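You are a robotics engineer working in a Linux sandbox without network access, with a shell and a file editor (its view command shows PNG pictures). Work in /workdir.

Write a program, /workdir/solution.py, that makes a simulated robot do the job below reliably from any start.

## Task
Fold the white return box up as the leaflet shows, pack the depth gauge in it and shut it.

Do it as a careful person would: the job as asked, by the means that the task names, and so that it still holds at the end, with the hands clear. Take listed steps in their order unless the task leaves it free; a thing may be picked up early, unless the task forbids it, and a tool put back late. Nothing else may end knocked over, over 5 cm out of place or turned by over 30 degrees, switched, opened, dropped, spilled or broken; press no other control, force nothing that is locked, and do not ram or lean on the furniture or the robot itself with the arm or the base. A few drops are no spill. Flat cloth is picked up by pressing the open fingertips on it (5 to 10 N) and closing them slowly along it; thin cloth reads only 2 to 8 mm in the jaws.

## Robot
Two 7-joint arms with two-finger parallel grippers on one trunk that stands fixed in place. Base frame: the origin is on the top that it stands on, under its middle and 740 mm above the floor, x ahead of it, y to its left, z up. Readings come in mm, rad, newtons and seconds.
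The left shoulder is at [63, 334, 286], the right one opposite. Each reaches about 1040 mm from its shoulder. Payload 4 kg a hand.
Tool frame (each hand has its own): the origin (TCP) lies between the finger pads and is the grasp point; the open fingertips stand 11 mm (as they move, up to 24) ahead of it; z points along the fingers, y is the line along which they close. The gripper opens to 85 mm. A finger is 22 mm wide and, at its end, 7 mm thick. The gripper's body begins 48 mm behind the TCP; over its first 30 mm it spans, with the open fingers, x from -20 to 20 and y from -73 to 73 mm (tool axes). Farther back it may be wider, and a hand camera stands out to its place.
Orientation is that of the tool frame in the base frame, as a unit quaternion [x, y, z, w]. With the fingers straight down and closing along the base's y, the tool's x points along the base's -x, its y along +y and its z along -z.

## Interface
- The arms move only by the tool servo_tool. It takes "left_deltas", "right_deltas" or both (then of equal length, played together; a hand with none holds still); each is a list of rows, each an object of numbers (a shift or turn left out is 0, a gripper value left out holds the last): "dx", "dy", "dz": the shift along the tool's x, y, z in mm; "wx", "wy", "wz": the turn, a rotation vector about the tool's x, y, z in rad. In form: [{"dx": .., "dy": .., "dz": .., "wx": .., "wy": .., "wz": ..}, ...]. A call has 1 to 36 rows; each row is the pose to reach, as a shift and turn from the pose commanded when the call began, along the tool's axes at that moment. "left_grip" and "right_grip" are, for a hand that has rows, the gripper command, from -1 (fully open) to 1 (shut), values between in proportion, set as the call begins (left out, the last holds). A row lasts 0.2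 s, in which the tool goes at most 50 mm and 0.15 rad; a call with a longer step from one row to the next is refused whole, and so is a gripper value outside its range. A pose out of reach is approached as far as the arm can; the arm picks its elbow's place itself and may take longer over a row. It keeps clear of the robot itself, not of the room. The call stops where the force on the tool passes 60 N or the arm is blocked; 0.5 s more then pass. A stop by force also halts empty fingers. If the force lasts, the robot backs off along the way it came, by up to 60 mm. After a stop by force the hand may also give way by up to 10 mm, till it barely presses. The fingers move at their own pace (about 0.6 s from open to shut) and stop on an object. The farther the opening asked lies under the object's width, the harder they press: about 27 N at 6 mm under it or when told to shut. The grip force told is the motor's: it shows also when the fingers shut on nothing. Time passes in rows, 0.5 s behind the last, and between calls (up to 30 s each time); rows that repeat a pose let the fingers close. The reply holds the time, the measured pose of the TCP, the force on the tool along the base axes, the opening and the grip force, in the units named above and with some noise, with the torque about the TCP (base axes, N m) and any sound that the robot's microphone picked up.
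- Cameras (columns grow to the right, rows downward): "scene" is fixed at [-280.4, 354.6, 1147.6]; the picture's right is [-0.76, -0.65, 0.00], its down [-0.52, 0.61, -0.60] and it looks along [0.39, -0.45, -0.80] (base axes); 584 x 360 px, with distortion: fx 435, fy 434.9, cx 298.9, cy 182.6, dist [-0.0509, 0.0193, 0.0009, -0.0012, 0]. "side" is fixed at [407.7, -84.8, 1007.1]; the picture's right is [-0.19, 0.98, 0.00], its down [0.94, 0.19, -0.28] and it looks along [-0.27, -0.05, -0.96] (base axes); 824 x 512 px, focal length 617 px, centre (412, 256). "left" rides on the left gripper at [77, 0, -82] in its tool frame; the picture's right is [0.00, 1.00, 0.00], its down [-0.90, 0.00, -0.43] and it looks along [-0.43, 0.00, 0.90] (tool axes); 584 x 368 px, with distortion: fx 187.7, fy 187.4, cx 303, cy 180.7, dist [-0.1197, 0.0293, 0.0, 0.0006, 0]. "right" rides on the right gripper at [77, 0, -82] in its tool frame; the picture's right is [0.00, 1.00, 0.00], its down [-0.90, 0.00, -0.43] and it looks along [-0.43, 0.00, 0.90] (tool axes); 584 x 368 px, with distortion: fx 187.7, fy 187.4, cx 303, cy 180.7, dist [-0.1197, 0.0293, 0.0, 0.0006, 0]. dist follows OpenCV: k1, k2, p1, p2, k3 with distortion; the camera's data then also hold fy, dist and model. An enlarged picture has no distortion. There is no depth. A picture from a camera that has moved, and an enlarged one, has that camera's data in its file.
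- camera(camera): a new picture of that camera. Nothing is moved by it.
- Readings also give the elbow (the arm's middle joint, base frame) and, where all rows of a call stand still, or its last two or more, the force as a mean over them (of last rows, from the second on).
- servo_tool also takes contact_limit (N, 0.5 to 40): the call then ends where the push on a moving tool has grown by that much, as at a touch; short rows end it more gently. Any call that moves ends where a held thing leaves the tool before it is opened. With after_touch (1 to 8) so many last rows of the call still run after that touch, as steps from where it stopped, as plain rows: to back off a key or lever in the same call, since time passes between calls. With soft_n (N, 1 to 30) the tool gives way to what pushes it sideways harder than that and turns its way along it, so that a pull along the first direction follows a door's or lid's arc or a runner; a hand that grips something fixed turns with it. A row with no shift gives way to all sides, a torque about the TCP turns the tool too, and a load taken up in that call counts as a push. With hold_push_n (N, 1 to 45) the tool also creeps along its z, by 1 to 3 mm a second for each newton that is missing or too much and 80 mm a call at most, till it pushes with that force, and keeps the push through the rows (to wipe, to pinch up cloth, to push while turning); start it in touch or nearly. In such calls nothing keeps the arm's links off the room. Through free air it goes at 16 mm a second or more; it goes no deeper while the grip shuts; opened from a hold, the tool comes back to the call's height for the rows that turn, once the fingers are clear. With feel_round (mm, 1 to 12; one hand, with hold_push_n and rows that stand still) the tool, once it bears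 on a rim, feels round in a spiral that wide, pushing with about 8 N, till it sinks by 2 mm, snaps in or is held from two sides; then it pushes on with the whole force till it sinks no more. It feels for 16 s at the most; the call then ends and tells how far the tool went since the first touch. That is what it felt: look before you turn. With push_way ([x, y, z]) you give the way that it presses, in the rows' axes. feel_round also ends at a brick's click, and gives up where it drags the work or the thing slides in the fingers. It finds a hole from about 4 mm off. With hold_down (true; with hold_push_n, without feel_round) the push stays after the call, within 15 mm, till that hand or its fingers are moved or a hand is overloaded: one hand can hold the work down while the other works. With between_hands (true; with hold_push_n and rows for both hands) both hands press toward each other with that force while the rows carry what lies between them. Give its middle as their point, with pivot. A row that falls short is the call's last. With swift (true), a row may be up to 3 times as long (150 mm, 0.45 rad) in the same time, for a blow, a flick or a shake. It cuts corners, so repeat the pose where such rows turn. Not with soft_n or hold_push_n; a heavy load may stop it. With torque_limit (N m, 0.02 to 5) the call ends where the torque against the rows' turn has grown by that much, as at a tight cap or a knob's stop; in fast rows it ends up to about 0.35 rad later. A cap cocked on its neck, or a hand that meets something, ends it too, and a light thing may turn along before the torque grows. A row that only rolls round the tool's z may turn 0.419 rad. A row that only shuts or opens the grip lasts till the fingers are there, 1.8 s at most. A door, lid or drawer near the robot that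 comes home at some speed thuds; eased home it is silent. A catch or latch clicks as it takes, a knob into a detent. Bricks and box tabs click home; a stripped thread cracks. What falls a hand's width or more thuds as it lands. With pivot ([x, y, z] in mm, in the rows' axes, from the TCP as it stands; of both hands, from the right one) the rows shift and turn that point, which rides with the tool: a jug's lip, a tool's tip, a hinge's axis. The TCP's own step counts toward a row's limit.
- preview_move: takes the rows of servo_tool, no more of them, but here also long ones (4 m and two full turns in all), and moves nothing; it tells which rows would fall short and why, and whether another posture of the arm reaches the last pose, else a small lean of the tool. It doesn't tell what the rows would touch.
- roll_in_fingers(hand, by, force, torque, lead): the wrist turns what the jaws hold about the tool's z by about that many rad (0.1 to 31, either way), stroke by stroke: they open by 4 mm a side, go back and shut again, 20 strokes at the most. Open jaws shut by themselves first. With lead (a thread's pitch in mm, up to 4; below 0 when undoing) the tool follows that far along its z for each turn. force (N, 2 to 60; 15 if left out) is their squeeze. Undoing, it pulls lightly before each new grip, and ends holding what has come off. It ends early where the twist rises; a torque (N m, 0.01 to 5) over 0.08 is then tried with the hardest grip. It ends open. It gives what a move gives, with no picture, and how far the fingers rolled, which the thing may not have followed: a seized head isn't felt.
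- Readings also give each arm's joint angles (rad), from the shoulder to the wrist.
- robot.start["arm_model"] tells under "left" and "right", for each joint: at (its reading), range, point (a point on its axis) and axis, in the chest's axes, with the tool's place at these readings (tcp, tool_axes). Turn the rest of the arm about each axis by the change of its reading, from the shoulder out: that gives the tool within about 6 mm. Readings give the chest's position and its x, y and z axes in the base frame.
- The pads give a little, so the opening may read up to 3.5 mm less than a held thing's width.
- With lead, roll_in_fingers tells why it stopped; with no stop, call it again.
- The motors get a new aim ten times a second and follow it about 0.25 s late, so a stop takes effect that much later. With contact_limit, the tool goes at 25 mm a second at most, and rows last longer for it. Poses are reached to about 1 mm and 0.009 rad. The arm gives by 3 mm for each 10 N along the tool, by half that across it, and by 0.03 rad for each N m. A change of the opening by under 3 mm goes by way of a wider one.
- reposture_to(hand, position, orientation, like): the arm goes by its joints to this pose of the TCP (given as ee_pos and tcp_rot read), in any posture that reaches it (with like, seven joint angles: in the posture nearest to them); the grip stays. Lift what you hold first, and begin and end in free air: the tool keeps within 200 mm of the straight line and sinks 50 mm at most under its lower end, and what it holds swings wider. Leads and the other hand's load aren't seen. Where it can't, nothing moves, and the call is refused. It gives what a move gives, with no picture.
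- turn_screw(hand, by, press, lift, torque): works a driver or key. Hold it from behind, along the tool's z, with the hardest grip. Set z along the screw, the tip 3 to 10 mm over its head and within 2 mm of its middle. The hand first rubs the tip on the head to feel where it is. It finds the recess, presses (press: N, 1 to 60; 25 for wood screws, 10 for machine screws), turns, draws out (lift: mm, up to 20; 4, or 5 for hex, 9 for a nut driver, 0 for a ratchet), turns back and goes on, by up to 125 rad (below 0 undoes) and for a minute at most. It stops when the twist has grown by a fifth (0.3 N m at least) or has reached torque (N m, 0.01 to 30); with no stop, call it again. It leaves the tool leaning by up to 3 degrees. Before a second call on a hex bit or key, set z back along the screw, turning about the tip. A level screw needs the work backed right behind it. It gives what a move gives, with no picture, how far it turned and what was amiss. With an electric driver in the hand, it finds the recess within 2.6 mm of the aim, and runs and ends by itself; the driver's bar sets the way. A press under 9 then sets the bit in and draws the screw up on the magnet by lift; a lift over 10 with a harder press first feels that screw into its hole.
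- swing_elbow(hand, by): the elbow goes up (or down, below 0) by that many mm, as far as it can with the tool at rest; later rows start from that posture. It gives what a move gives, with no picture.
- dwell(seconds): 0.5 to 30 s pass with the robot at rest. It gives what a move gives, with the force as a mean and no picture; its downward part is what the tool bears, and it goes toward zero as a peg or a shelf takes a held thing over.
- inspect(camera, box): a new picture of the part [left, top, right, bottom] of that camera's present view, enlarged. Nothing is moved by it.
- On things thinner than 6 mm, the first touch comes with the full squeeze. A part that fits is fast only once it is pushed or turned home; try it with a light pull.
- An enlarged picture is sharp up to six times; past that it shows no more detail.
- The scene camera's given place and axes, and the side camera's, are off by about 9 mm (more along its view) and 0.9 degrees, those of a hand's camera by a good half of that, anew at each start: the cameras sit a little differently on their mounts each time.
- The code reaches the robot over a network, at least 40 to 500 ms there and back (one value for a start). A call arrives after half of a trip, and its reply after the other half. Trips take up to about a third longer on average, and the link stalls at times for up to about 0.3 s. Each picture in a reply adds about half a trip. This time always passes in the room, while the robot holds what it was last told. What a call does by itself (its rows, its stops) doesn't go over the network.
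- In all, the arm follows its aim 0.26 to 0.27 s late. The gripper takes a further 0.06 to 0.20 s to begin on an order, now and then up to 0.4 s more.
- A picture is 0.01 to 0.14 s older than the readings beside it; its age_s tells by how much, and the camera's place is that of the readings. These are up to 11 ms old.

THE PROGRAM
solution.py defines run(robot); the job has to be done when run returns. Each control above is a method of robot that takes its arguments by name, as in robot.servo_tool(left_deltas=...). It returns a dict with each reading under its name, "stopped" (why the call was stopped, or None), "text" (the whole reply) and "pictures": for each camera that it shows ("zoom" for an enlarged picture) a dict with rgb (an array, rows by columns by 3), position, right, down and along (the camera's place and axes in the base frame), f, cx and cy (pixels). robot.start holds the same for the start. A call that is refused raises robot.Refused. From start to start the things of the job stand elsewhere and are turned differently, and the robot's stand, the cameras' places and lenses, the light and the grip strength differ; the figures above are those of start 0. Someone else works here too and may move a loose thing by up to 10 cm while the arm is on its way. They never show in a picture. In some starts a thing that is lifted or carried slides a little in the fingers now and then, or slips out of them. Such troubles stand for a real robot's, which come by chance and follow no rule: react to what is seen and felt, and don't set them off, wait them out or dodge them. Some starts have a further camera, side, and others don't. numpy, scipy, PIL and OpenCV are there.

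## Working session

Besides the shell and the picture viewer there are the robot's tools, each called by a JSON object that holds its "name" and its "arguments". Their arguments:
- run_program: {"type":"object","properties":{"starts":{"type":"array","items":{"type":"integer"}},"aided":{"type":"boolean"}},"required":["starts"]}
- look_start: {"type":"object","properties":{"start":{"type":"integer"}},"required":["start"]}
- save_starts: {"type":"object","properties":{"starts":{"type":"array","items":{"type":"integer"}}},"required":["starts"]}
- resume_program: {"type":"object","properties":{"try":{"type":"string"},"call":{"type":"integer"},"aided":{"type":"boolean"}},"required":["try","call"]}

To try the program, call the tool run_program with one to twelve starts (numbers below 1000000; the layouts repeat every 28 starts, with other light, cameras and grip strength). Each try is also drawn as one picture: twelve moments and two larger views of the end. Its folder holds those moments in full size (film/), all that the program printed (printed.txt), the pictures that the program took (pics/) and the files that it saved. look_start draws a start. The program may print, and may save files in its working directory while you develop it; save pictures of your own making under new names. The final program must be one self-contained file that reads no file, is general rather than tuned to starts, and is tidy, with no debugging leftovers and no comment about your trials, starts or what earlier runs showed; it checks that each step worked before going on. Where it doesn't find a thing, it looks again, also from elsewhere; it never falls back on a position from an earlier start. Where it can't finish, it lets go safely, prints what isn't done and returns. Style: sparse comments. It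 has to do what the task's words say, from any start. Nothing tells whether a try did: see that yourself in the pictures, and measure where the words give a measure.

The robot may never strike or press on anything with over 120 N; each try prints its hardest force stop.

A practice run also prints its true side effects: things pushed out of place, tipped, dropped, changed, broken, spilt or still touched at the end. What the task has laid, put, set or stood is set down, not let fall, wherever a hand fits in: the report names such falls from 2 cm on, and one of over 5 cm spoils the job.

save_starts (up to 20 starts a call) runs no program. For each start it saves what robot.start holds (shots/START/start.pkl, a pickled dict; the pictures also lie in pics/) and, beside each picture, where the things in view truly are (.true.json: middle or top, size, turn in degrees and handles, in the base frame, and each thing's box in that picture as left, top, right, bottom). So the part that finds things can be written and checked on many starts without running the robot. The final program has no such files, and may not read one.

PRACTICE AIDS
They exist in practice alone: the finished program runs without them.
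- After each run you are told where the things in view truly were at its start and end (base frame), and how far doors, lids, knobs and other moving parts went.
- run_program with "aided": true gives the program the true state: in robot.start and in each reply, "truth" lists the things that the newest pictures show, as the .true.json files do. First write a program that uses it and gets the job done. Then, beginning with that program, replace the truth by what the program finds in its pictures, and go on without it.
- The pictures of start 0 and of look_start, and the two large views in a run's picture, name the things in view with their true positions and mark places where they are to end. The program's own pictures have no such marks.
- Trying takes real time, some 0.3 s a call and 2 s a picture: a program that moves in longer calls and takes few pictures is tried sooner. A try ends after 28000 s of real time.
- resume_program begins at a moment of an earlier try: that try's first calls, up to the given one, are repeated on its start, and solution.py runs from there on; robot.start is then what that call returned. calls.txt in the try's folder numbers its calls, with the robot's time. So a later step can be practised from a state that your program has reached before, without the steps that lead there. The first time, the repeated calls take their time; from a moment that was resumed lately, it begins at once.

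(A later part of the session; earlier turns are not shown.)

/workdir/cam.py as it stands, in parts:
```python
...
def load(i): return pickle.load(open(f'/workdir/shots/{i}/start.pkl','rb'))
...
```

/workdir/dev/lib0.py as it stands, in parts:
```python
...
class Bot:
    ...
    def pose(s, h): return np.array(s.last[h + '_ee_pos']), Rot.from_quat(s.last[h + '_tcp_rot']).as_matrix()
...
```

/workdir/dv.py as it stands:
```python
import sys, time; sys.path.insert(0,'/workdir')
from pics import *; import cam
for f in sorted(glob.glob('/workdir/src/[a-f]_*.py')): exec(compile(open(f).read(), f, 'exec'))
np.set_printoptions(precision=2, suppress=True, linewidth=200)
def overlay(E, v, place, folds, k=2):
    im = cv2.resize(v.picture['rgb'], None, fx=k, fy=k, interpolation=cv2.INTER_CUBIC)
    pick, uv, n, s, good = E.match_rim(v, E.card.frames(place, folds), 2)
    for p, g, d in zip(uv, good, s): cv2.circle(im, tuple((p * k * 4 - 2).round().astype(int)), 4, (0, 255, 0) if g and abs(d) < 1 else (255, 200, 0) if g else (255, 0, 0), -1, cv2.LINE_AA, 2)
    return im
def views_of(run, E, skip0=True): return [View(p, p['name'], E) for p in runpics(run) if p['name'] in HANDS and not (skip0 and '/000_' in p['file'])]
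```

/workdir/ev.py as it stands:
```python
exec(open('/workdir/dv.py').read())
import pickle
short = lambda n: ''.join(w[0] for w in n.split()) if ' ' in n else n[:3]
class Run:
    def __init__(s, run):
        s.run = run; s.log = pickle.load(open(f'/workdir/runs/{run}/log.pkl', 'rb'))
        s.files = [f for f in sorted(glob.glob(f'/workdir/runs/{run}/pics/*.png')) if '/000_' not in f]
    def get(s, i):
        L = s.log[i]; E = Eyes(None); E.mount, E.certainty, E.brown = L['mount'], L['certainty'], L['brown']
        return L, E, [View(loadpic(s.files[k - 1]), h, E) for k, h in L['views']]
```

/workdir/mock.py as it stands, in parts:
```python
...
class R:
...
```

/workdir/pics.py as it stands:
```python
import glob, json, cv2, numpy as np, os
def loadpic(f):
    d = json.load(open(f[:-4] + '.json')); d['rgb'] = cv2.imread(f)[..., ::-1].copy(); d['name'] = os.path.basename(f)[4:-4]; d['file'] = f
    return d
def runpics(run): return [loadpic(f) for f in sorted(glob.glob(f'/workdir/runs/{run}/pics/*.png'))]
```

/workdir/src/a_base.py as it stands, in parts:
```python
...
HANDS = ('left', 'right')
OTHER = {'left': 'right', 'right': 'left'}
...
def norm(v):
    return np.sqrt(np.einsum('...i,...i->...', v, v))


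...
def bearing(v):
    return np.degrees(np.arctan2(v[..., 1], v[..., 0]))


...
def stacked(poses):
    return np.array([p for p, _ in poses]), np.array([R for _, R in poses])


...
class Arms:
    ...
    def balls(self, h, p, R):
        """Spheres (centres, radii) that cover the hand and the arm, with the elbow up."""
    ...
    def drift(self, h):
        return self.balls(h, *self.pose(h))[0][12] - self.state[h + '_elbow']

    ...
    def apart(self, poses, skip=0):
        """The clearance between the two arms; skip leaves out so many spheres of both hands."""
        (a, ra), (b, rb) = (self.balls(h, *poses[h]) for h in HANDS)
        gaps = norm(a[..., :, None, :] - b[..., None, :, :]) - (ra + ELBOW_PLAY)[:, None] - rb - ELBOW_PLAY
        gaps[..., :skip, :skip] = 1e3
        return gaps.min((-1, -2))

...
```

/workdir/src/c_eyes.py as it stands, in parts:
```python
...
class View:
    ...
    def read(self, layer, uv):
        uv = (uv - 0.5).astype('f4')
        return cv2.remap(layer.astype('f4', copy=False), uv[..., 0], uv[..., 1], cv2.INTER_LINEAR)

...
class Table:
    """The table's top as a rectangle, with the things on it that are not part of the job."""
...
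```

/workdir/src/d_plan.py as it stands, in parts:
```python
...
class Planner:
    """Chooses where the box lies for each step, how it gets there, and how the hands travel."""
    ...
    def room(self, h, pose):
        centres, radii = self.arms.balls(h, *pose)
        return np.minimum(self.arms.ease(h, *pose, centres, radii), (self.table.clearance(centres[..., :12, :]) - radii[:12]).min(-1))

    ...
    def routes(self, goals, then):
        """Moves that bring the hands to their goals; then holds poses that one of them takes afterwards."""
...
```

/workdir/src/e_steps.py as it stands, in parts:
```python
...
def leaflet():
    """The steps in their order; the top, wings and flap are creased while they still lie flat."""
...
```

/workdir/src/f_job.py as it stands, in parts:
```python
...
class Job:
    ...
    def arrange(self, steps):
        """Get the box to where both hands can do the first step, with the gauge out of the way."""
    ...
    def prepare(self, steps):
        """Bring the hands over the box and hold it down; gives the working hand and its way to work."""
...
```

```bash
cd /workdir && sed -n '1,/^class Table/p' src/c_eyes.py
```

```text
# ---------------------------------------------------------------- seeing

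class View:
    """One picture of a hand's camera, in colour measures that shadows hardly change."""

    def __init__(self, picture, hand, eyes):
        self.picture, self.hand, self.eyes = picture, hand, eyes
        self.axes = vec(picture['right'], picture['down'], picture['along'])
        rgb = picture['rgb'].astype('f4')
        soft = cv2.GaussianBlur(rgb, (0, 0), 0.8)
        logs = np.log(soft + 3)
        hue = logs[..., 0] - logs[..., 2]
        if hand not in eyes.brown:
            lit = hue[soft.max(2) > 45]
            eyes.brown[hand] = np.median(lit[lit > np.percentile(lit, 96) - 0.12])
        brown = eyes.brown[hand]
        self.hue = hue - brown
        self.light = soft.mean(2)
        self.green = logs[..., 1] - (logs[..., 0] + logs[..., 2]) / 2
        self.pale = (rgb[..., 1] + rgb[..., 2]) / 2 - rgb[..., 0] * (np.exp(-brown) + np.exp(0.06 - brown / 2)) / 2
        self.wood = np.clip((self.hue + 0.3) / 0.1, 0, 1) * (abs(self.green - 0.06) < 0.16)
        self.bare = self.wood * (self.hue > -0.12) * (self.light > 45)
        self.white = np.clip((-0.28 - self.hue) / 0.1, 0, 1) * np.clip((self.light - 40) / 25, 0, 1)

    def eye(self):
        return vec(*self.picture['position']) + self.eyes.mount[self.hand][:3] @ self.axes

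    def project(self, points, mount=None):
        c, m = self.picture, self.eyes.mount[self.hand] if mount is None else mount
        q = ((points - vec(*c['position'])) @ self.axes.T - m[:3]) @ rot(np.radians(m[3:]))
        z = np.maximum(q[..., 2], 1e-3)
        x, y = q[..., 0] / z, q[..., 1] / z
        r2 = np.minimum(x * x + y * y, 6)
        k1, k2, p1, p2, k3 = c.get('dist', [0] * 5)
        k = 1 + k1 * r2 + k2 * r2 ** 2 + k3 * r2 ** 3
        uv = np.stack([c['f'] * (x * k + 2 * p1 * x * y + p2 * (r2 + 2 * x * x)) + c['cx'],
                       c.get('fy', c['f']) * (y * k + 2 * p2 * x * y + p1 * (r2 + 2 * y * y)) + c['cy']], -1)
        return np.where((r2 < 6)[..., None], uv, -1e3)

    def read(self, layer, uv):
        uv = (uv - 0.5).astype('f4')
        return cv2.remap(layer.astype('f4', copy=False), uv[..., 0], uv[..., 1], cv2.INTER_LINEAR)

    def plan(self, layer, grid):
        return self.read(layer, self.project(grid))


def ground(centre, half, cell, z=0.0):
    x, y = (centre[k] + np.arange(-half[k], half[k] + 1e-6, cell) for k in (0, 1))
    return np.stack(np.broadcast_arrays(x[:, None], y[None, :], z), -1)


def blend(folds, usual, share):
    return {**folds, **{n: min(SQUARE, share * a + (1 - share) * folds.get(n, 0)) for n, a in usual.items()}}


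def best_match(layers, patterns, grid, turns):
    """Slide and turn the patterns over the layers; gives (score, x, y, turn) of the best fit."""
    best, mid = (-np.inf,), (len(patterns[0]) - 1) // 2
    layers = [cv2.copyMakeBorder(a.astype('f4'), mid, mid, mid, mid, cv2.BORDER_CONSTANT) for a in layers]
    for turn in turns:
        M = cv2.getRotationMatrix2D((mid, mid), float(turn), 1)
        score = sum(cv2.matchTemplate(a, cv2.warpAffine(p.astype('f4'), M, p.shape), cv2.TM_CCORR)
                    for a, p in zip(layers, patterns))
        at = np.unravel_index(score.argmax(), score.shape)
        best = max(best, (float(score[at]), *grid[at][:2], float(turn)))
    return best


def rim_pattern(mask, width):
    """Weights that sum to one just inside the mask, and to minus one just outside."""
    inside = mask & (ndimage.distance_transform_edt(mask) <= width)
    outside = ~mask & (ndimage.distance_transform_edt(~mask) <= width)
    return inside / max(inside.sum(), 1) - outside / max(outside.sum(), 1)


class Eyes:
    def __init__(self, arms):
        self.arms, self.card, self.brown = arms, Card(), {}
        self.mount = {h: np.zeros(6) for h in (*HANDS, 'scene')}
        self.certainty = np.diag(np.tile(vec(4, 4, 5, .5, .5, .5), 2) ** -2)

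    def look(self, h):
        return View(self.arms.note(self.arms.robot.camera(camera=h))['pictures'][h], h, self)

    def search(self, views, place, folds, half, turns, cell=4):
        """The box's rough place, within half of the given one; gives its score too."""
        frames = self.card.frames(place, folds)
        patch, grid = ground(place, (280, 280), cell), ground(place, (half + 280, half + 280), cell)
        layers = [v.plan(v.white - v.wood, grid) / 2 / len(views) for v in views]
        patterns = [rim_pattern(np.isfinite(self.card.cast(frames, v.eye(), patch)[0]), 14 / cell) for v in views]
        if not any(folds.values()):
            layers, patterns = [np.clip(sum(layers) * len(views), -.5, .5)], patterns[:1]
        score, x, y, turn = best_match(layers, patterns, grid, turns)
        return vec(x, y, wrap(place[2] + turn)), score

    def home_in(self, views, place, folds, half, turns):
        """Tall parts seem to shift farther than they do, so a long way is gone in steps."""
        for _ in range(4):
            way = self.search(views, place, folds, half, turns)[0] - place
            if norm(way[:2]) < 10:
                return place + way
            place, half, turns = place + way * (.7, .7, 1), 30 + 0.5 * norm(way[:2]), range(-12, 13, 3)
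        return place

    def colours(self, views, place, folds):
        """How many pixels within the card's outline show the table, and how many show white."""
        points = self.card.rim_points(self.card.frames(place, folds), slice(None))[0]
        counts = vec(0, 1)
        for v in views:
            uv, mask = v.project(points), np.zeros(v.hue.shape, 'u1')
            for i in range(len(self.card.names)):
                corners = uv[(self.card.owner == i) & (uv[:, 0] > -1e3)]
                if len(corners) > 4:
                    cv2.fillPoly(mask, [corners[::2].astype('i4')], 1)
            mask = cv2.erode(mask, np.ones((3, 3))) > 0
            counts += v.bare[mask].sum(), v.white[mask].sum()
        return counts

    def bare(self, views, place, folds):
        table, white = self.colours(views, place, folds)
        return table / (table + white)

    def support(self, views, place, folds, hinges=('floor',)):
        """How well the pictures bear out the panels that hang on these hinges."""
        frames = self.card.frames(place, folds)
        among = np.isin(self.card.owner, sum(map(self.card.hanging_on, hinges), []))
        edges = [self.match_rim(v, frames, 3, among)[3:] for v in views]
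        return (sum(2 * np.sum(good * (1 - abs(shift) / 5)) - 0.15 * len(good) for shift, good in edges)
                + self.colours(views, place, folds) @ vec(-1, 0.3) / 40)

    def locate(self, views, place, folds, usual, finished, half, turns):
        """The best fit near the place. The hinges in usual were to be bent to those angles, and most likely are if that finished."""
        likely = {name: a if finished else folds.get(name, 0) for name, a in usual.items()}

        def worth(p, f, hinges=('floor',)):
            misses = abs(vec(*(f[name] - a for name, a in likely.items())))
            return self.support(views, p, f, hinges) - np.sum(np.minimum(misses, 20) / 2 + misses / 16) * (1 if finished else .4)

        def measured(p):
            f = max((blend(folds, usual, t) for t in np.arange(0, 1.25, 0.1)), key=lambda f: worth(p, f, usual))
            for name, a in usual.items():
                angles = np.r_[f[name], a, min(0, a - 10, folds.get(name, 0)) - 5:min(SQUARE, a + 26):5]
                f = max(({**f, name: b} for b in angles), key=lambda f: worth(p, f, [name]))
            return f

        def fitted(p, f):
            fit = self.refine(views, p, f, {name: 5 if name in usual else 2 for name in (*usual, 'back', 'lid') if abs(f.get(name, 0)) > 5})
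            for name in f:
                if abs(fit.folds[name] - f[name]) > 5:
                    fit.folds = max(fit.folds, {**fit.folds, name: f[name]}, key=lambda g: worth(fit.place, g, [name]))
            return worth(fit.place, fit.folds), fit

        fits, best = [], lambda options: max(options, key=lambda option: option[0])[1]
        for share in (0,) if not usual else (1, 0, .25, .55) if finished else (0, 1, .25, .55):
            guess = blend(folds, usual, share)
            found = self.home_in(views, place, guess, half, turns)
            new = [fitted(p, guess) for p in [place, found][:1 + (norm(wrap(found - place)) > 5)]]
            if usual:
                new.append(fitted(best(new).place, measured(best(new).place)))
            fits += new
            if best(fits).share > 0.5:
                break
        return best(fits)

    def match_rim(self, view, frames, span, among=True):
        """For the rim points in view: their indices, pixels, normals, and the shift to the edge seen there."""
        card, eye = self.card, view.eye()
        points, ways = card.rim_points(frames, slice(None))
        across = unit(np.cross(ways, points - eye))
        uv = view.project(points)
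        normal = unit(view.project(points + ways * .5) - uv)[:, ::-1] * vec(1, -1)
        rate = np.sum((view.project(points + across * .1) - uv) * normal, 1) * 10
        size = vec(*view.pale.shape[::-1])
        pick = np.flatnonzero(((uv > 8) & (uv < size - 8)).all(1) & (abs(rate) > 0.1) & among)
        fan = lambda pixels: points[pick, None] + (across[pick] / rate[pick, None])[:, None] * pixels[:, None]
        depth, white = card.cast(frames, eye, fan(vec(-.2, .2)))
        pick = pick[(white[:, 0] != white[:, 1]) & (depth.min(1) > 0.985)]
        if not len(pick):
            return pick, uv[pick], normal[pick], np.zeros(0), np.zeros(0, bool)
        fine = card.cast(frames, eye, fan(np.arange(-6.125, 6.2, .25)))[1]
        model = ndimage.gaussian_filter1d((fine[:, 1:] + fine[:, :-1]) / 2, 3.2, axis=1)[:, 8:-8:2]
        model -= model.mean(1, keepdims=True)
        power = np.maximum(np.sum(model ** 2, 1), 1e-6)[:, None]
        lines = uv[pick, None] + normal[pick, None] * np.arange(-4 - span, 4.1 + span, .5)[:, None]
        pale, hue = (np.lib.stride_tricks.sliding_window_view(view.read(a, lines), 17, 1) for a in (view.pale, view.hue))
        gain = np.einsum('nsk,nk->ns', pale, model) / power
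        likeness = gain * np.sqrt(power / (17 * pale.var(2) + 17 * 2 ** 2))
        likeness[(np.einsum('nsk,nk->ns', hue, model) / power > -0.22) | (gain < 10)] = 0
        rows, k = np.arange(len(pick)), np.clip(likeness.argmax(1), 1, likeness.shape[1] - 2)
        a, b, c = (likeness[rows, k + d] for d in (-1, 0, 1))
        shift = (k + np.clip((a - c) / np.minimum(2 * (a - 2 * b + c), -1e-6), -.5, .5)) / 2 - span
        return pick, uv[pick], normal[pick], shift, (b > 0.85) & (b >= a) & (b >= c) & (np.minimum(a, c) > 0)

    def refine(self, views, place, folds, loose=None, learn=False):
        """Fit the box's place, the loose hinges {name: spread} and the cameras' mounts to the edges seen."""
        loose, card, before = loose or {}, self.card, dict(self.mount)
        x0 = np.r_[self.mount['left'], self.mount['right'], place, [folds.get(n, 0) for n in loose]]
        prior = np.diag(np.r_[np.zeros(12), vec(30, 30, 10, *loose.values()) ** -2])
        prior[:12, :12] = self.certainty
        frames_of = lambda x: card.frames(x[12:15], {**folds, **dict(zip(loose, x[15:]))})
        mount_of = lambda x, v: x[:6] if v.hand == 'left' else x[6:12]
        x = x0.copy()
        for span in (8, 5, 3, 2, 2):
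            self.mount = dict(before, left=x[:6], right=x[6:12])
            found = [self.match_rim(v, frames_of(x), span) for v in views]
            trials = [x] + list(x + 0.01 * np.eye(len(x)))
            frames = [frames_of(y) if k == 0 or k > 12 else None for k, y in enumerate(trials)]
            J, r = [], []
            for v, (pick, _, normal, shift, good) in zip(views, found):
                along = np.array([np.sum(v.project(card.rim_points(f or frames[0], pick[good])[0], mount_of(y, v)) * normal[good], 1)
                                  for y, f in zip(trials, frames)])
                J.append((along[1:] - along[0]).T / 0.01)
                r.append(shift[good])
            J, r, dx = np.concatenate(J), np.concatenate(r), np.zeros(len(x))
            for width in span * vec(1, .6, .4, .25):
                w = 1 / (1 + ((r - J @ dx) / width) ** 2) ** 2
                information = J.T * w @ J + prior
                dx = np.linalg.solve(information, J.T * w @ r + prior @ (x0 - x))
            x = x + dx
            x[15:] = np.minimum(x[15:], SQUARE)
        close = np.sum(abs(r - J @ dx) < 1)
        fit = Fit(x[12:15], {**folds, **dict(zip(loose, x[15:]))}, close / max(1, sum(len(f[0]) for f in found)), close,
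                  np.sqrt(np.diag(np.linalg.inv(information)))[12:])
        self.mount = before
        if learn and fit.share > 0.3:
            self.mount = dict(before, left=x[:6], right=x[6:12])
            self.certainty = np.linalg.inv(np.linalg.inv(information)[:12, :12])
        return fit


class Fit:
    def __init__(self, place, folds, share, count, spread):
        self.place, self.folds, self.share, self.count, self.spread = place, folds, share, count, spread


def find_gauge(views, centre, half, cell, turns):
    """Match the gauge's top (dark frame, pale display, green button); gives its place and a score."""
    x, y, _ = np.moveaxis(ground((0, 0), (66, 66), cell), -1, 0)
    mean = lambda mask: mask / mask.sum()
    body, button = (abs(x) < 46) & (abs(y) < 26), (abs(x - 31) < 11) & (abs(y + 10) < 7)
    display = (abs(x + 10) < 26) & (abs(y) < 17)
    frame = body & ~display & (x < 18)
    patterns = [(mean(display) - mean(frame)) / 3, 2 * (mean(button) - mean(frame)), -rim_pattern(body, 10 / cell) / 3]
    grid = ground(centre, (half, half), cell, GAUGE[2])
    found = []
    for v in views:
        layers = np.log(np.clip(v.light, 25, None)), np.clip(v.green, 0.1, 0.4), v.wood
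        seen = v.plan(np.ones_like(v.wood), grid) > 0.99
        found.append(best_match([seen * v.plan(a - a.mean(), grid) for a in layers], patterns, grid, turns))
    score, *place = max(found)
    return vec(*place), score


class Table:
```

```bash
cd /workdir && for s in 17 11 3 6; do echo == $s; grep -E '^(wings|flap)' runs/075_start$s/probe.txt | cut -d' ' -f4- | cut -c1-150; done
```

```text
== 17
l -60,61,122 o85 F -1,1,0 r 54,-57,47 o0 F -1,-0,12 | 1,1 -1 bac 75 lid 30 fla 68 lw 57 rw 58 ls 88 rs 90
l -66,18,103 o85 F 0,1,1 r 54,-57,47 o0 F -1,-0,11 | 1,1 -1 bac 89 lid 36 fla 68 lw 57 rw 58 ls 88 rs 90
l -52,19,103 o85 F -1,0,0 r 54,-57,47 o0 F -1,0,12 | 1,1 -1 bac 89 lid 35 fla 68 lw 57 rw 58 ls 88 rs 90
l -52,19,103 o85 F -0,0,0 r 54,-59,54 o0 F -1,-1,0 | 1,1 -1 bac 89 lid 35 fla 68 lw 57 rw 58 ls 88 rs 90
l -52,19,103 o85 F 0,-1,0 r 118,1,93 o0 F -1,0,-1 | 1,1 -1 bac 89 lid 35 fla 68 lw 57 rw 58 ls 88 rs 90
l -52,19,103 o85 F -1,1,1 r 97,1,93 o0 F 1,0,-0 | 1,1 -1 bac 89 lid 35 fla 68 lw 57 rw 69 ls 88 rs 90
l -40,20,103 o86 F -4,1,1 r 84,2,92 o0 F 5,-1,-0 | 3,-1 -1 bac 88 lid 37 fla 68 lw 87 rw 105 ls 88 rs 90
l -38,9,93 o85 F -3,0,1 r 84,-8,80 o0 F 4,-1,1 | 3,0 -1 bac 89 lid 45 fla 68 lw 92 rw 102 ls 88 rs 90
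l -37,-1,80 o85 F -3,0,1 r 85,-16,67 o0 F 3,-1,1 | 1,2 -1 bac 91 lid 54 fla 68 lw 93 rw 100 ls 88 rs 90
l -44,1,79 o85 F 0,0,2 r 100,-14,66 o0 F 0,-0,-0 | -4,0 -1 bac 91 lid 54 fla 68 lw 85 rw 87 ls 88 rs 90
l -44,1,79 o85 F 0,0,1 r 129,-14,76 o0 F -0,-0,0 | -4,0 -1 bac 91 lid 54 fla 68 lw 85 rw 87 ls 88 rs 90
l -41,1,79 o85 F 1,-0,3 r 128,-12,76 o0 F -0,-0,-0 | -3,-1 -1 bac 91 lid 63 fla 68 lw 86 rw 87 ls 88 rs 90
l -41,19,101 o85 F -0,0,0 r 128,-12,76 o0 F -1,-0,-0 | -3,-1 -1 bac 89 lid 55 fla 68 lw 85 rw 87 ls 88 rs 90
p160 l 1,-1,71 o0 F 1,-0,3 r -2,-76,191 o0 F 0,-0,0 | -1,0 0 bac 91 lid 66 fla 68 lw 86 rw 87 ls 88 rs 90
p163 l 0,-2,71 o0 F 0,1,1 r -1,-59,50 o0 F 0,-1,1 | -1,2 0 bac 90 lid 67 fla 105 lw 86 rw 87 ls 88 rs 90
p164 l 1,-2,71 o0 F -0,1,1 r 1,-58,43 o0 F 0,-3,9 | -1,2 0 bac 90 lid 67 fla 100 lw 86 rw 87 ls 88 rs 90
p165 l 1,-5,60 o0 F -0,1,7 r 1,-58,43 o0 F 1,-3,9 | -1,2 0 bac 90 lid 77 fla 110 lw 86 rw 87 ls 88 rs 90
p166 l 1,-5,58 o0 F -0,0,3 r -1,-97,66 o0 F 0,-0,-0 | -1,2 0 bac 90 lid 79 fla 96 lw 86 rw 87 ls 88 rs 90
p167 l 1,-6,56 o0 F -0,0,3 r -0,-97,66 o0 F -0,-0,0 | -1,2 0 bac 91 lid 81 fla 96 lw 86 rw 87 ls 88 rs 90
p168 l 1,-7,49 o0 F 0,2,4 r -0,-97,66 o0 F -0,0,-0 | -1,2 0 bac 91 lid 88 fla 92 lw 87 rw 87 ls 89 rs 90
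p169 l 1,-6,45 o0 F -0,2,5 r -1,-96,66 o0 F -0,-0,0 | -0,1 0 bac 91 lid 92 fla 88 lw 87 rw 87 ls 89 rs 90
p170 l 1,-6,57 o0 F 0,1,1 r -1,-96,66 o0 F 0,0,0 | -0,1 0 bac 91 lid 92 fla 88 lw 87 rw 87 ls 89 rs 90
== 11
l 56,-60,46 o0 F 1,-1,8 r -58,60,122 o85 F -0,1,-1 | -0,3 -1 bac 76 lid 29 fla 71 lw 59 rw 57 ls 89 rs 89
l 55,-61,46 o0 F 1,-1,8 r -62,18,102 o85 F 0,1,1 | -0,3 0 bac 90 lid 34 fla 71 lw 59 rw 57 ls 89 rs 89
l 56,-60,46 o0 F 1,-1,8 r -49,17,102 o85 F -2,1,-0 | -0,3 -1 bac 91 lid 34 fla 71 lw 64 rw 57 ls 89 rs 89
l 57,-60,51 o0 F -0,0,0 r -49,18,102 o85 F 0,2,0 | 0,2 -1 bac 90 lid 34 fla 71 lw 64 rw 57 ls 89 rs 89
l 118,1,92 o0 F 0,-0,-0 r -49,18,102 o85 F 0,0,-0 | 0,2 -1 bac 90 lid 34 fla 71 lw 63 rw 57 ls 89 rs 89
l 98,-0,92 o0 F 1,-0,-1 r -50,18,102 o85 F -1,1,0 | 0,2 -1 bac 90 lid 34 fla 71 lw 63 rw 68 ls 89 rs 89
l 84,0,91 o0 F 4,-1,1 r -40,19,103 o86 F -4,1,-0 | 2,1 -1 bac 89 lid 36 fla 71 lw 89 rw 104 ls 89 rs 89
l 84,-9,79 o0 F 4,-1,1 r -39,9,92 o85 F -3,0,1 | 2,1 -1 bac 90 lid 44 fla 71 lw 91 rw 103 ls 89 rs 89
l 85,-15,65 o0 F 3,-0,0 r -38,-0,80 o86 F -4,0,1 | 2,2 -1 bac 91 lid 54 fla 71 lw 92 rw 101 ls 89 rs 89
l 100,-15,66 o0 F 0,0,0 r -43,2,79 o85 F 0,0,1 | -3,0 -1 bac 91 lid 54 fla 71 lw 86 rw 86 ls 89 rs 89
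l 128,-14,75 o0 F 0,-0,0 r -43,2,79 o85 F 1,0,1 | -3,0 -1 bac 91 lid 54 fla 71 lw 86 rw 86 ls 89 rs 89
l 128,-13,75 o0 F 0,-0,0 r -40,2,77 o85 F -1,1,2 | -3,-1 -1 bac 91 lid 64 fla 71 lw 86 rw 86 ls 89 rs 89
l 128,-13,75 o0 F 0,0,0 r -40,17,98 o85 F -0,-0,-0 | -3,-1 -1 bac 89 lid 55 fla 71 lw 86 rw 86 ls 89 rs 89
p171 l -1,-80,192 o0 F 0,-0,-0 r -1,-0,72 o0 F -0,-0,3 | 1,1 -0 bac 91 lid 65 fla 71 lw 86 rw 86 ls 89 rs 89
p174 l -0,-57,48 o0 F -0,-1,-0 r -1,0,71 o0 F 0,1,1 | 1,0 -0 bac 90 lid 65 fla 105 lw 86 rw 86 ls 89 rs 89
p175 l -0,-58,43 o0 F 2,-2,6 r -1,0,71 o0 F 0,1,1 | 1,0 -0 bac 90 lid 65 fla 100 lw 86 rw 86 ls 89 rs 89
p176 l -0,-58,43 o0 F 1,-2,5 r -1,-3,60 o0 F 1,2,7 | 1,0 -0 bac 90 lid 77 fla 110 lw 86 rw 86 ls 89 rs 89
p177 l -1,-95,66 o0 F 0,-0,-0 r -1,-3,59 o0 F 1,1,4 | 1,0 -0 bac 90 lid 78 fla 96 lw 86 rw 86 ls 89 rs 89
p178 l -1,-95,66 o0 F -0,0,0 r -1,-4,57 o0 F -0,1,3 | 1,0 -0 bac 91 lid 80 fla 96 lw 86 rw 86 ls 89 rs 89
p179 l -1,-95,66 o0 F -0,-0,0 r -1,-6,49 o0 F 1,1,3 | 1,0 -0 bac 91 lid 87 fla 93 lw 87 rw 87 ls 89 rs 89
p180 l -1,-95,66 o0 F -0,0,0 r -1,-6,45 o0 F 0,0,6 | 1,0 -0 bac 91 lid 92 fla 88 lw 87 rw 87 ls 89 rs 89
p181 l -1,-95,66 o0 F 0,-0,0 r -1,-5,59 o0 F -0,0,-0 | 1,0 -0 bac 91 lid 92 fla 88 lw 87 rw 87 ls 89 rs 89
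== 3
l -58,62,122 o85 F 0,0,1 r 53,-58,46 o0 F -0,-2,14 | 1,0 -0 bac 76 lid 28 fla 70 lw 62 rw 58 ls 89 rs 89
l -62,20,102 o85 F 0,1,1 r 53,-58,46 o0 F -0,-1,15 | 1,0 -0 bac 89 lid 34 fla 70 lw 62 rw 58 ls 89 rs 89
l -49,20,101 o85 F -1,1,0 r 53,-58,46 o0 F -1,-1,14 | 1,0 -0 bac 90 lid 34 fla 70 lw 66 rw 58 ls 89 rs 89
l -49,20,102 o85 F -1,0,1 r 53,-58,53 o0 F -0,-1,-0 | 1,-1 -0 bac 90 lid 34 fla 70 lw 66 rw 58 ls 89 rs 89
l -49,20,102 o85 F 1,1,0 r 118,1,91 o0 F 1,-0,0 | 1,-1 -0 bac 90 lid 34 fla 70 lw 65 rw 58 ls 89 rs 89
l -48,21,102 o85 F -1,1,0 r 99,2,91 o0 F 0,-0,-0 | -0,-1 -0 bac 90 lid 34 fla 70 lw 65 rw 68 ls 89 rs 89
l -36,23,102 o85 F -4,0,1 r 86,5,91 o0 F 4,-0,0 | 1,-3 -1 bac 88 lid 35 fla 70 lw 101 rw 96 ls 89 rs 89
l -34,11,91 o85 F -3,0,1 r 87,-5,79 o0 F 4,-1,0 | -1,-2 -1 bac 89 lid 44 fla 70 lw 104 rw 97 ls 89 rs 89
l -34,3,79 o85 F -4,-0,1 r 86,-11,66 o0 F 3,-0,0 | 0,-2 -1 bac 91 lid 53 fla 70 lw 105 rw 97 ls 89 rs 89
l -42,5,79 o85 F 0,0,1 r 100,-9,65 o0 F 0,0,0 | -2,-4 -1 bac 91 lid 52 fla 70 lw 85 rw 85 ls 89 rs 89
l -42,5,79 o85 F -0,1,1 r 128,-8,76 o0 F -0,-0,0 | -2,-4 -1 bac 91 lid 52 fla 70 lw 85 rw 85 ls 89 rs 89
l -41,6,78 o85 F 1,1,2 r 127,-6,76 o0 F 0,-0,0 | -1,-6 -1 bac 91 lid 62 fla 70 lw 86 rw 86 ls 89 rs 89
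l -41,22,99 o85 F -0,-1,0 r 127,-6,76 o0 F 0,-0,0 | -1,-6 -1 bac 89 lid 54 fla 70 lw 85 rw 85 ls 89 rs 89
p176 l 1,-0,71 o0 F 0,0,3 r -0,-78,192 o0 F 0,-0,0 | -1,1 1 bac 91 lid 65 fla 70 lw 86 rw 86 ls 89 rs 89
p179 l 1,0,70 o0 F 0,1,1 r -0,-58,49 o0 F 0,-1,0 | -1,1 -0 bac 90 lid 66 fla 103 lw 86 rw 86 ls 89 rs 89
p180 l 1,0,71 o0 F 0,1,1 r 0,-58,43 o0 F -0,-2,11 | -1,1 -0 bac 90 lid 66 fla 99 lw 86 rw 86 ls 89 rs 89
p181 l 0,-4,60 o0 F -2,2,7 r -1,-58,43 o0 F -0,-2,11 | -0,1 -0 bac 91 lid 77 fla 112 lw 86 rw 86 ls 89 rs 89
p182 l 0,-5,59 o0 F -1,0,3 r -0,-97,67 o0 F -0,0,-0 | -0,1 -0 bac 91 lid 78 fla 97 lw 86 rw 86 ls 89 rs 89
p183 l 1,-5,56 o0 F -1,1,3 r -0,-97,67 o0 F 0,0,1 | -0,1 -0 bac 91 lid 80 fla 96 lw 86 rw 86 ls 89 rs 89
p184 l 1,-6,49 o0 F -0,2,3 r -0,-96,67 o0 F 0,-0,0 | 0,0 -0 bac 91 lid 88 fla 92 lw 87 rw 87 ls 89 rs 89
p185 l 1,-6,45 o0 F -1,1,6 r -0,-96,67 o0 F 0,0,0 | 0,0 -0 bac 91 lid 92 fla 88 lw 87 rw 87 ls 89 rs 89
p186 l 1,-6,57 o0 F 0,0,-0 r -0,-96,67 o0 F -0,-0,-0 | 0,0 -0 bac 91 lid 92 fla 88 lw 87 rw 87 ls 89 rs 89
== 6
l 54,-60,47 o0 F 2,-1,9 r -59,61,122 o85 F 0,-1,1 | 0,2 0 bac 76 lid 29 fla 66 lw 59 rw 59 ls 90 rs 88
l 54,-60,47 o0 F 1,-0,9 r -64,18,102 o85 F 0,1,0 | 0,2 0 bac 90 lid 34 fla 66 lw 59 rw 59 ls 90 rs 88
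l 53,-60,47 o0 F 1,-0,9 r -50,18,102 o85 F -2,1,1 | 0,2 0 bac 90 lid 34 fla 66 lw 63 rw 59 ls 90 rs 88
l 57,-61,50 o0 F 0,0,-0 r -49,18,102 o85 F -0,1,1 | 0,2 0 bac 90 lid 34 fla 66 lw 63 rw 59 ls 90 rs 88
l 117,-1,90 o0 F 0,-0,-1 r -49,18,102 o85 F -1,-1,0 | 0,2 0 bac 90 lid 34 fla 66 lw 63 rw 59 ls 90 rs 88
l 99,-1,91 o0 F 1,1,-1 r -49,19,102 o85 F -1,1,0 | -0,1 0 bac 90 lid 34 fla 66 lw 63 rw 68 ls 90 rs 88
l 84,1,91 o0 F 4,-0,1 r -39,19,102 o85 F -4,1,-0 | 2,1 -1 bac 89 lid 36 fla 66 lw 92 rw 104 ls 90 rs 88
l 84,-8,78 o0 F 3,-1,0 r -38,8,91 o85 F -3,0,2 | 2,1 -1 bac 90 lid 44 fla 66 lw 94 rw 103 ls 90 rs 88
l 85,-15,65 o0 F 3,-1,0 r -36,0,80 o85 F -3,1,1 | 1,1 -1 bac 91 lid 53 fla 66 lw 95 rw 102 ls 90 rs 88
l 98,-13,65 o0 F -0,-0,0 r -44,2,79 o85 F 0,1,0 | -2,0 -1 bac 91 lid 53 fla 66 lw 87 rw 85 ls 90 rs 88
l 127,-13,75 o0 F -0,1,1 r -44,2,79 o85 F 0,2,1 | -2,0 -1 bac 91 lid 53 fla 66 lw 87 rw 85 ls 90 rs 88
l 127,-11,75 o0 F -0,0,-0 r -42,3,78 o85 F 1,0,2 | -1,-2 -1 bac 91 lid 63 fla 66 lw 87 rw 86 ls 90 rs 88
l 127,-11,75 o0 F -0,1,1 r -42,19,99 o85 F -0,1,-0 | -1,-2 -1 bac 89 lid 54 fla 66 lw 87 rw 85 ls 90 rs 88
p141 l -1,-77,193 o0 F -0,0,-0 r -1,-1,72 o0 F -0,0,3 | 0,-0 0 bac 91 lid 64 fla 66 lw 87 rw 86 ls 90 rs 88
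p144 l -2,-59,49 o0 F 0,-2,-0 r -0,-1,71 o0 F -0,1,1 | 1,1 -0 bac 90 lid 66 fla 100 lw 87 rw 86 ls 90 rs 88
p145 l -2,-58,43 o0 F 3,-2,5 r -1,-1,72 o0 F -0,1,1 | 1,1 -0 bac 90 lid 66 fla 97 lw 87 rw 86 ls 90 rs 88
p146 l -2,-59,43 o0 F 2,-2,4 r -1,-4,61 o0 F -0,2,6 | 1,1 -0 bac 90 lid 76 fla 107 lw 87 rw 86 ls 90 rs 88
p147 l -2,-96,67 o0 F 0,-0,0 r -1,-4,60 o0 F -0,1,4 | 1,1 -0 bac 90 lid 77 fla 96 lw 87 rw 86 ls 90 rs 88
p148 l -2,-96,67 o0 F 0,0,-0 r -1,-5,57 o0 F -1,2,4 | 1,1 -0 bac 91 lid 80 fla 96 lw 87 rw 86 ls 90 rs 88
p149 l -2,-96,67 o0 F 0,0,0 r -1,-7,50 o0 F 0,2,3 | 1,1 -0 bac 91 lid 87 fla 93 lw 87 rw 87 ls 90 rs 89
p150 l -2,-96,67 o0 F 0,0,-0 r -1,-7,45 o0 F -2,1,5 | 1,1 -0 bac 91 lid 91 fla 89 lw 87 rw 87 ls 90 rs 89
p151 l -2,-96,67 o0 F 0,0,0 r -1,-6,59 o0 F -0,0,-0 | 1,1 -0 bac 91 lid 91 fla 89 lw 87 rw 87 ls 90 rs 89
```

```bash
cd /workdir && python3 mb.py 075_start4 62 63 2>&1 | cut -c1-170; head -20 runs/074_start13/printed.txt; head -60 runs/075_start25/printed.txt | cut -c1-220
```

```text
480 travel l 49,192,335 o0 F 0,0,-0 | r 2,-109,195 o0 F -0,-0,0  
481 travel l 49,192,335 o0 F 0,0,-0 | r 22,-615,204 o80 F -1,-0,-0  
482 pick_gauge l 49,192,335 o0 F -0,0,0 | r 23,-615,205 o80 F 0,-0,0  
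484 pick_gauge l 49,192,335 o0 F -0,-0,0 | r 23,-617,102 o80 F 0,-0,-1  
486 pick_gauge l 49,192,335 o0 F -0,1,1 | r 21,-620,43 o80 F -0,0,0  
487 pick_gauge l 49,192,335 o0 F 0,0,0 | r 21,-619,12 o80 F -0,-0,-0  
488 pick_gauge l 49,192,335 o0 F -0,-0,-0 | r 21,-617,3 o42 F -0,-0,0  
489 set_down l 49,192,335 o0 F 0,-0,0 | r 21,-618,8 o66 F -0,-0,-0  
490 rise l 49,192,335 o0 F 0,0,-0 | r 19,-618,198 o66 F -0,0,1  
0,0 0 {'inn': 93, 'top': 86, 'fro': 89, 'bac': -1, 'lw': 8, 'lid': 76, 'rw': 8, 'fla': 70}
0,0 0 {'inn': 93, 'top': 86, 'fro': 89, 'bac': 1, 'lw': 8, 'lid': 76, 'rw': 8, 'fla': 70}
squeeze True
left side: the gauge is not in the fingers
  gauge 120,79,10 -> 250,250,-0
   elbow l 63 -> 63 0.9s
   stop row 3 (left hand): the held thing left the tool 0,-1,2 -0,0,-1 slide rise
  > 248,-129,71 off -12,11,11
   stop row 3 (left hand): the held thing left the tool -0,-2,2 0,0,-0 slide rise
  > 247,-124,37 off -13,16,37
   stop row 3 (right hand): the held thing left the tool -1,0,-0 0,1,1 slide rise
  > 280,-124,19 off 20,16,19
   stop row 3 (left hand): the held thing left the tool -0,-2,2 0,0,0 slide rise
  > 267,-140,4 off 7,-0,4
   elbow l 165 -> 45 2.2s
   elbow l 121 -> 46 1.9s
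0 LEFT SIDE t272 266,-141,4 l2 r20
   elbow l 48 -> 48 0.9s
  L13   ls 79/80 
1 RIGHT SIDE t326 267,-141,4 l2 r4
  L16   rs 83/79 
  > 258,-98,-20 off 
prebend True
   stop row 4 (right hand): the force on the tool changed by as much as was asked; the  -1,-0,0 0,0,1 carry_gauge set_down
  gauge 184,112,36 -> 200,-550,-90
  > 210,-55,120 off -10,-15,-10
  > 218,-42,128 off 
   elbow l 101 -> 48 1.8s
0 RIGHT SIDE t218 218,-42,128 l0 r14
  L8   rs 85/83 
  > 199,-77,130 off 
1 LEFT SIDE t323 199,-77,130 r3 r18
  L13   ls 83/84 
  > 240,-62,90 off 
2 RIGHT EARS t420 240,-62,90 l1 r11
  L18   rfe 82/80 rbe 83/83 
  > 163,141,180 off 
  > 139,160,180 off 
3 LEFT EARS t546 139,160,180 r4 r12
  L25   lfe 82/82 lbe 79/82 
  > 159,143,260 off 
   elbow r 47 -> 47 1.1s
  > 243,321,350 off 
  > 223,399,370 off 
4 TOP t686 223,399,370 r3 r19
  L33n FAILED  
crease of the top: the finger lost the edge
  L34   top 15/13 
4 TOP t732 223,400,370 r3 r18
  L36n FAILED  
  L37   top 67/74 
5 FRONT WALL t785 222,401,371 r3 r19
  L39n FAILED  
  L40   top 71/70 fro 43/42 
   elbow r 93 -> 50 1.6s
  > 239,281,-10 off 
6 INNER WALL t875 239,281,-10 r8 r13
   stop row 7 (right hand): the held thing left the tool 1,1,3 1,1,0 do act
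   stop row 6 (right hand): the held thing left the tool 0,1,4 -1,-1,1 do act
  L45   inn 38/47 top 70/68 fro 54/53 
6 INNER WALL t930 240,278,-10 r8 r13
   heard click, click
  L48  [2.7 0.1 1.1] inn 96/96 top 82/82 fro 89/89 
  > 155,160,-122 off 
  > 120,163,-140 off 
7 LEFT WING t1078 120,163,-140 l0 r24
  L55   lw 59/64 
8 RIGHT WING t1128 120,162,-140 l2 r8
  L58   rw 53/53 
   stop row 12 (left hand): the arm was blocked (hand on the other arm) -1,-1,1 -1,0,-2 slide travel
   REACH ['left hand out of reach, approached as far as the arm can: row 11 (row 11: the arm would meet the other arm; short by 11.0 mm and 0.052 rad)']
   stop row 2 (left hand): the arm was blocked (hand on the other arm) 2,0,-0 -1,1,-0 slide travel
   stop row 2 (left hand): the arm was blocked (hand on the other arm) -0,0,-0 -0,1,-1 travel home
   REACH ['left hand out of reach, approached as far as the arm can: row 2 (row 2: the arm would meet the other arm; short by 6.0 mm and 0.052 rad)']
   stop row 7 (left hand): the arm was blocked (hand on the other arm) -1,0,2 0,-3,4 home straighten
   REACH ['left hand out of reach, approached as far as the arm can: row 5 (row 5: the arm would meet the other arm; short by 3.0 mm and 0.017 rad)']
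  > 222,120,-170 off 
9 FLAP t1244 222,120,-170 r5 r22
  L63   fla 66/67 
   REACH ["right hand out of reach, approached as far as the arm can: row 30 (row 30: the arm would meet the robot's body; short by 4.0 mm and 0.0 rad)"]
lid off the table: a pose was out of reach
   REACH ["right hand out of reach, approached as far as the arm can: row 2 (row 2: the arm would meet the robot's body; short by 17.0 mm and 0.017 rad)"]
```

```bash
cd /workdir && cat e13.py; cat > e24.py <<'EOF'
"""python3 e24.py GLOB: moves around each stop by the other arm."""
exec(open('/workdir/ev.py').read())
import glob, os, types
I = lambda v: ','.join('%.0f' % x for x in v)
for d in sorted(glob.glob('runs/' + sys.argv[1])):
    try: M = [m for m in pickle.load(open(d + '/moves.pkl', 'rb')) if 'left_ee_pos' in m]; S = pickle.load(open(d + '/state_00.pkl', 'rb'))
    except Exception: continue
    A = Arms(types.SimpleNamespace(start={**M[0], **S['start']}))
    def ap(m):
        A.state = m; return A.apart({h: A.pose(h) for h in HANDS}, skip=8)
    hits = [i for i, m in enumerate(M) if 'other arm' in (m.get('stopped') or '') or ap(m) < float(sys.argv[2])]
    for i in sorted({j for i in hits for j in range(i - 2, i + 1)}):
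        m = A.state = M[i]
        (a, ra), (b, rb) = (A.balls(h, *A.pose(h)) for h in HANDS)
        gaps = norm(a[:, None] - b) - ra[:, None] - rb; k = np.unravel_index(gaps.argmin(), gaps.shape)
        print(os.path.basename(d), i, *m['by'][-2:], *['%s %s h%.0f dr %s |' % (h[0], I(m[h + '_ee_pos']), bearing(A.pose(h)[1][:, 0]), I(A.drift(h))) for h in HANDS], 'gap %.0f' % gaps.min(), tuple(map(int, k)), (m.get('stopped') or '')[11:50])
EOF
python3 e24.py '075*' -25
```

```text
"""Clearance between the arms at logged moments, with model elbows and with true ones."""
exec(open('/workdir/dv.py').read())
import pickle
class Rb: pass
for run in sys.argv[1:]:
    M = pickle.load(open(f'runs/{run}/moves.pkl', 'rb')); r = Rb(); r.start = cam.load(int(run.split('start')[1]) % 28); A = Arms(r); last = None
    for i, m in enumerate(M):
        if 'left_ee_pos' not in m or m['by'][-1] == 'look': continue
        A.state = m; P = {h: A.pose(h) for h in HANDS}; model = A.apart(P, skip=8); B = {}
        for h in HANDS:
            c, rr = A.balls(h, *P[h]); w, e, S = c[8], vec(*m[h + '_elbow']), A.shoulder[h]
            d = norm(c[12] - e)
            c = np.r_[c[:9], [w + (e - w) * t for t in (.25, .5, .75, 1)], [e + (S - e) * t for t in (.25, .5, .75, 1)]]; B[h] = c, d
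        g = norm(B['left'][0][:, None] - B['right'][0]) - rr[:, None] - rr; g2 = g.copy(); g[:8, :8] = 1e3
        if g.min() < 12 or 'other arm' in (m['stopped'] or ''):
            key = (m['by'][-1], round(g.min() / 6))
            if key != last: print(run[-7:], i, 't%.0f' % m['time'], m['by'][-2:], 'model %.0f true %.0f' % (model, g.min()), np.unravel_index(g.argmin(), g.shape)[0], np.unravel_index(g.argmin(), g.shape)[1], 'hands %.0f' % g2[:8, :8].min(), 'drift %.0f %.0f' % (B['left'][1], B['right'][1]), (m['stopped'] or '')[11:80])
            last = key
075_start25 317 do act l 119,-32,39 h-140 dr -44,-4,3 | r 262,78,28 h45 dr -29,23,3 | gap 62 (5, 5) 
075_start25 318 let_go rise l 121,-33,238 h-140 dr -34,-3,2 | r 257,73,213 h45 dr -21,18,1 | gap 49 (8, 11) 
075_start25 319 slide travel l 253,45,309 h-98 dr -20,-9,2 | r 280,79,222 h43 dr -17,13,0 | gap -36 (2, 5) row 12 (left hand): the arm was blocked
075_start25 320 slide travel l 256,36,309 h-97 dr -22,-15,2 | r 269,81,217 h45 dr -21,15,2 | gap -29 (2, 5) row 2 (left hand): the arm was blocked 
075_start25 321 travel home l 257,36,311 h-96 dr -22,-14,3 | r 268,81,220 h46 dr -21,19,-0 | gap -29 (2, 5) row 2 (left hand): the arm was blocked 
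075_start25 322 travel home l 254,35,390 h-96 dr -21,-10,-2 | r 272,81,372 h46 dr -23,20,3 | gap -30 (3, 5) 
075_start25 323 home straighten l 265,40,390 h-89 dr -45,-24,4 | r 277,84,372 h47 dr -24,15,1 | gap -26 (3, 5) 
075_start25 324 home straighten l 301,-17,402 h-92 dr -70,-30,8 | r 370,-5,407 h19 dr -12,10,1 | gap -11 (8, 10) row 7 (left hand): the arm was blocked 
```

```bash
cd /workdir && cat dv.py mock.py; cat > e25.py <<'EOF'
"""python3 e25.py RUN STEP: replay the first travel of a step's arrange."""
exec(open('/workdir/ev.py').read())
import types
I = lambda v: ','.join('%.0f' % x for x in v)
run, k = sys.argv[1], int(sys.argv[2]); d = 'runs/' + run
M = pickle.load(open(d + '/moves.pkl', 'rb')); S = pickle.load(open(d + '/state_%02d.pkl' % k, 'rb'))
m = [m for m in M[:S['call']] if 'left_ee_pos' in m][-1]
job = Job(types.SimpleNamespace(start={**m, **S['start']}))
T = Table.__new__(Table); T.__dict__ = S['table']; job.planner = P = Planner(job.arms, job.card, T)
job.place, job.folds, job.gauge, job.calibrated = S['place'], S['folds'], S['gauge_place'], True
class Done(Exception): pass
def travel(goals, grip=None, then=None):
    A = job.arms; print('goals', {h: (I(p), round(bearing(R[:, 0]))) for h, (p, R) in goals.items()}, 'now', {h: I(A.aim[h][0]) for h in HANDS})
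    now = dict(A.aim)
    for leg in P.routes(goals, then or {}):
        poses = {h: stacked(leg.get(h, [now[h]])) for h in HANDS}
        print({h: I(p[-1][0]) for h, p in leg.items()}, 'apart', I(A.apart(poses)), 'room', [I(P.room(h, poses[h])) for h in leg])
        now.update({h: p[-1] for h, p in leg.items()})
    for h, later in (then or {}).items(): print('then', I(A.apart({h: stacked(later), OTHER[h]: now[OTHER[h]]})))
    global G; G = goals, then
    raise Done
job.travel = travel
try: job.prepare(leaflet()[k:])
except Done: pass
EOF
python3 e25.py 075_start25 9
```

```text
import sys, time; sys.path.insert(0,'/workdir')
from pics import *; import cam
for f in sorted(glob.glob('/workdir/src/[a-f]_*.py')): exec(compile(open(f).read(), f, 'exec'))
np.set_printoptions(precision=2, suppress=True, linewidth=200)
def overlay(E, v, place, folds, k=2):
    im = cv2.resize(v.picture['rgb'], None, fx=k, fy=k, interpolation=cv2.INTER_CUBIC)
    pick, uv, n, s, good = E.match_rim(v, E.card.frames(place, folds), 2)
    for p, g, d in zip(uv, good, s): cv2.circle(im, tuple((p * k * 4 - 2).round().astype(int)), 4, (0, 255, 0) if g and abs(d) < 1 else (255, 200, 0) if g else (255, 0, 0), -1, cv2.LINE_AA, 2)
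    return im
def views_of(run, E, skip0=True): return [View(p, p['name'], E) for p in runpics(run) if p['name'] in HANDS and not (skip0 and '/000_' in p['file'])]
"""Kinematic mock: no physics; looks return what the step should have left. Catches Python errors and shows plans."""
exec(open('/workdir/dv.py').read())
import traceback
class R:
    class Refused(Exception): pass
    def __init__(s, n):
        s.start = cam.load(n); s.st = dict(s.start); s.t = 0; s.pics = [p for p in runpics(f'048_start{n}')]; s.calls = 0; s.k = 0
        s.hand = [p for p in s.pics if p['name'] in HANDS and '/000_' not in p['file']]
    def rep(s): s.calls += 1; return dict(s.st, stopped=None, text='', time=s.t)
    def servo_tool(s, **a):
        for h in HANDS:
            if h + '_deltas' in a:
                D = a[h + '_deltas']; assert 1 <= len(D) <= 36; prev = np.zeros(6)
                for d in D:
                    v = vec(*d.values()); assert norm(v[:3] - prev[:3]) <= 50 and norm(rot_log(rot(prev[3:]).T @ rot(v[3:]))) <= .15; prev = v
                Rm = Rotation.from_quat(s.st[h + '_tcp_rot']).as_matrix()
                s.st[h + '_ee_pos'] = vec(*s.st[h + '_ee_pos']) + Rm @ v[:3]; s.st[h + '_tcp_rot'] = Rotation.from_matrix(Rm @ rot(v[3:])).as_quat()
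                o = 42.5 * (1 - a[h + '_grip']); s.st[h + '_opening'] = 52 if abs(o - 42) < .1 else o
                x = Rm[:, 0]; s.st[h + '_mean force'] = vec(*x[:2] * 20, 6)
        s.t += .2 * len(D) + .7; return s.rep()
    def reposture_to(s, hand, position, orientation, like):
        s.st[hand + '_ee_pos'], s.st[hand + '_tcp_rot'] = position, orientation; return s.rep()
    def swing_elbow(s, hand, by): return s.rep()
    def dwell(s, seconds): return s.rep()
    def camera(s, camera):
        p = [p for p in s.pics if p['name'] == 'scene'][0] if camera == 'scene' else s.hand[s.k % 4]; s.k += camera != 'scene'
        return dict(s.rep(), pictures={camera: p})
def fake_sight(self, usual, finished, half, turns):
    self.nlook = getattr(self, 'nlook', 0) + 2; self.views = []
    self.folds = {**self.folds, **usual}; return True
Job.sight = fake_sight
Arms.lift_elbow = lambda self, h: None
Arms.drift = lambda self, h: vec(0, 0, 0)
Eyes.support = lambda *a: 0
RollIn.done = lambda self, job: job.folds.update(self.usual) or True
def wrapm(name, f):
    old = getattr(Job, name); setattr(Job, name, lambda self, *a, **k: f(old, self, *a, **k))
def _s(old, self):
    global find_gauge
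    find_gauge = FG; old(self); find_gauge = lambda views, c, *a: (self.gauge.copy(), 1.0)
FG = find_gauge
wrapm('survey', _s)
def _c(old, self): self.eyes.bare = lambda *a: 0; self.eyes.refine = lambda v, p, f, *a, **k: Fit(p, f, 1, 100, 0); old(self)
wrapm('calibrate', _c)
def _sl(old, self, c): old(self, c); OUT.append('>%s' % self.place.round().astype(int).tolist())
wrapm('slide', _sl)
def _g(old, self, e, **k): old(self, e, **k); OUT.append('G%s' % self.gauge.round().astype(int).tolist())
wrapm('carry_gauge', _g)
def _a(old, self, st):
    r = old(self, st); OUT.append('%d%s' % (15 - len(st), r[0][0])); return r
wrapm('arrange', _a)
_m = Arms.move
def mv(self, paths, **k):
    r = _m(self, paths, **k)
    P = getattr(JOB[0], 'planner', None)
    if P:
        for h, p in paths.items():
            m = P.room(h, stacked(p)).min()
            if m < -8:
                q = p[int(P.room(h, stacked(p)).argmin())]; c, rr = self.balls(h, *q); sp = norm(c[8] - self.shoulder[h])
                why = 'tbl' if self.ease(h, *q, c, rr) > m + .1 else 'near' if abs(sp - 252 - m) < .1 else 'far' if abs(710 - sp - m) < .1 else 'roll' if abs(1.5 * (172 - abs(self.roll(h, *q))) - m) < .1 else 'bend' if abs(2.5 * (113 - np.degrees(np.arccos(unit(c[8] - c[12]) @ q[1][:, 2]))) - m) < .1 else 'pillar%d@%d,%d,%d' % ((norm(c[:13, None, :2] - self.feet).min(-1) - rr[:13]).argmin(), *q[0])
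                w = '(%s %s %d %s)' % (h[0], why, m // 10 * 10, traceback.extract_stack()[-2].name)
                if w not in OUT[-4:]: OUT.append(w)
        m = self.apart(self.aim, skip=8)
        w = '(apart %d %s)' % (m // 10 * 10, [f.name for f in traceback.extract_stack()[:-1] if f.name not in ('go', 'go_both', 'lower')][-1])
        if m < -5 and w not in OUT[-4:]: OUT.append(w)
    return r
Arms.move = mv
JOB = [None]; _i = Job.__init__
def ini(self, r): _i(self, r); JOB[0] = self
Job.__init__ = ini
for n in map(int, sys.argv[1:]):
    PREBEND = n in (0, 20)
    OUT = []; r = R(n); t = time.time(); run(r)
    print(n, ' '.join(OUT[:70]).replace(', ', ','), '| sim %.0f cpu %.0f' % (r.t, time.time() - t), flush=True)
goals {'right': ('187,217,215', -51)} now {'left': '121,-33,238', 'right': '257,73,213'}
{'left': '380,330,360'} apart 19,-5,-20,-20,-27,-47,-57,-44,-50,-21,17,48,76,106,137,137 room ['34,64,94,102,100,97,95,92,90,87,85,82,80,77,74,74']
{'right': '187,217,215'} apart 115,112,109,107,105,104,103,97,89,81,70,60,51,45,32,47 room ['53,55,58,60,63,65,67,69,70,71,67,51,36,22,19,9']
then 68,76,85,93,102,101,96,92,89,85,83,81,79,78,78,78,71
```

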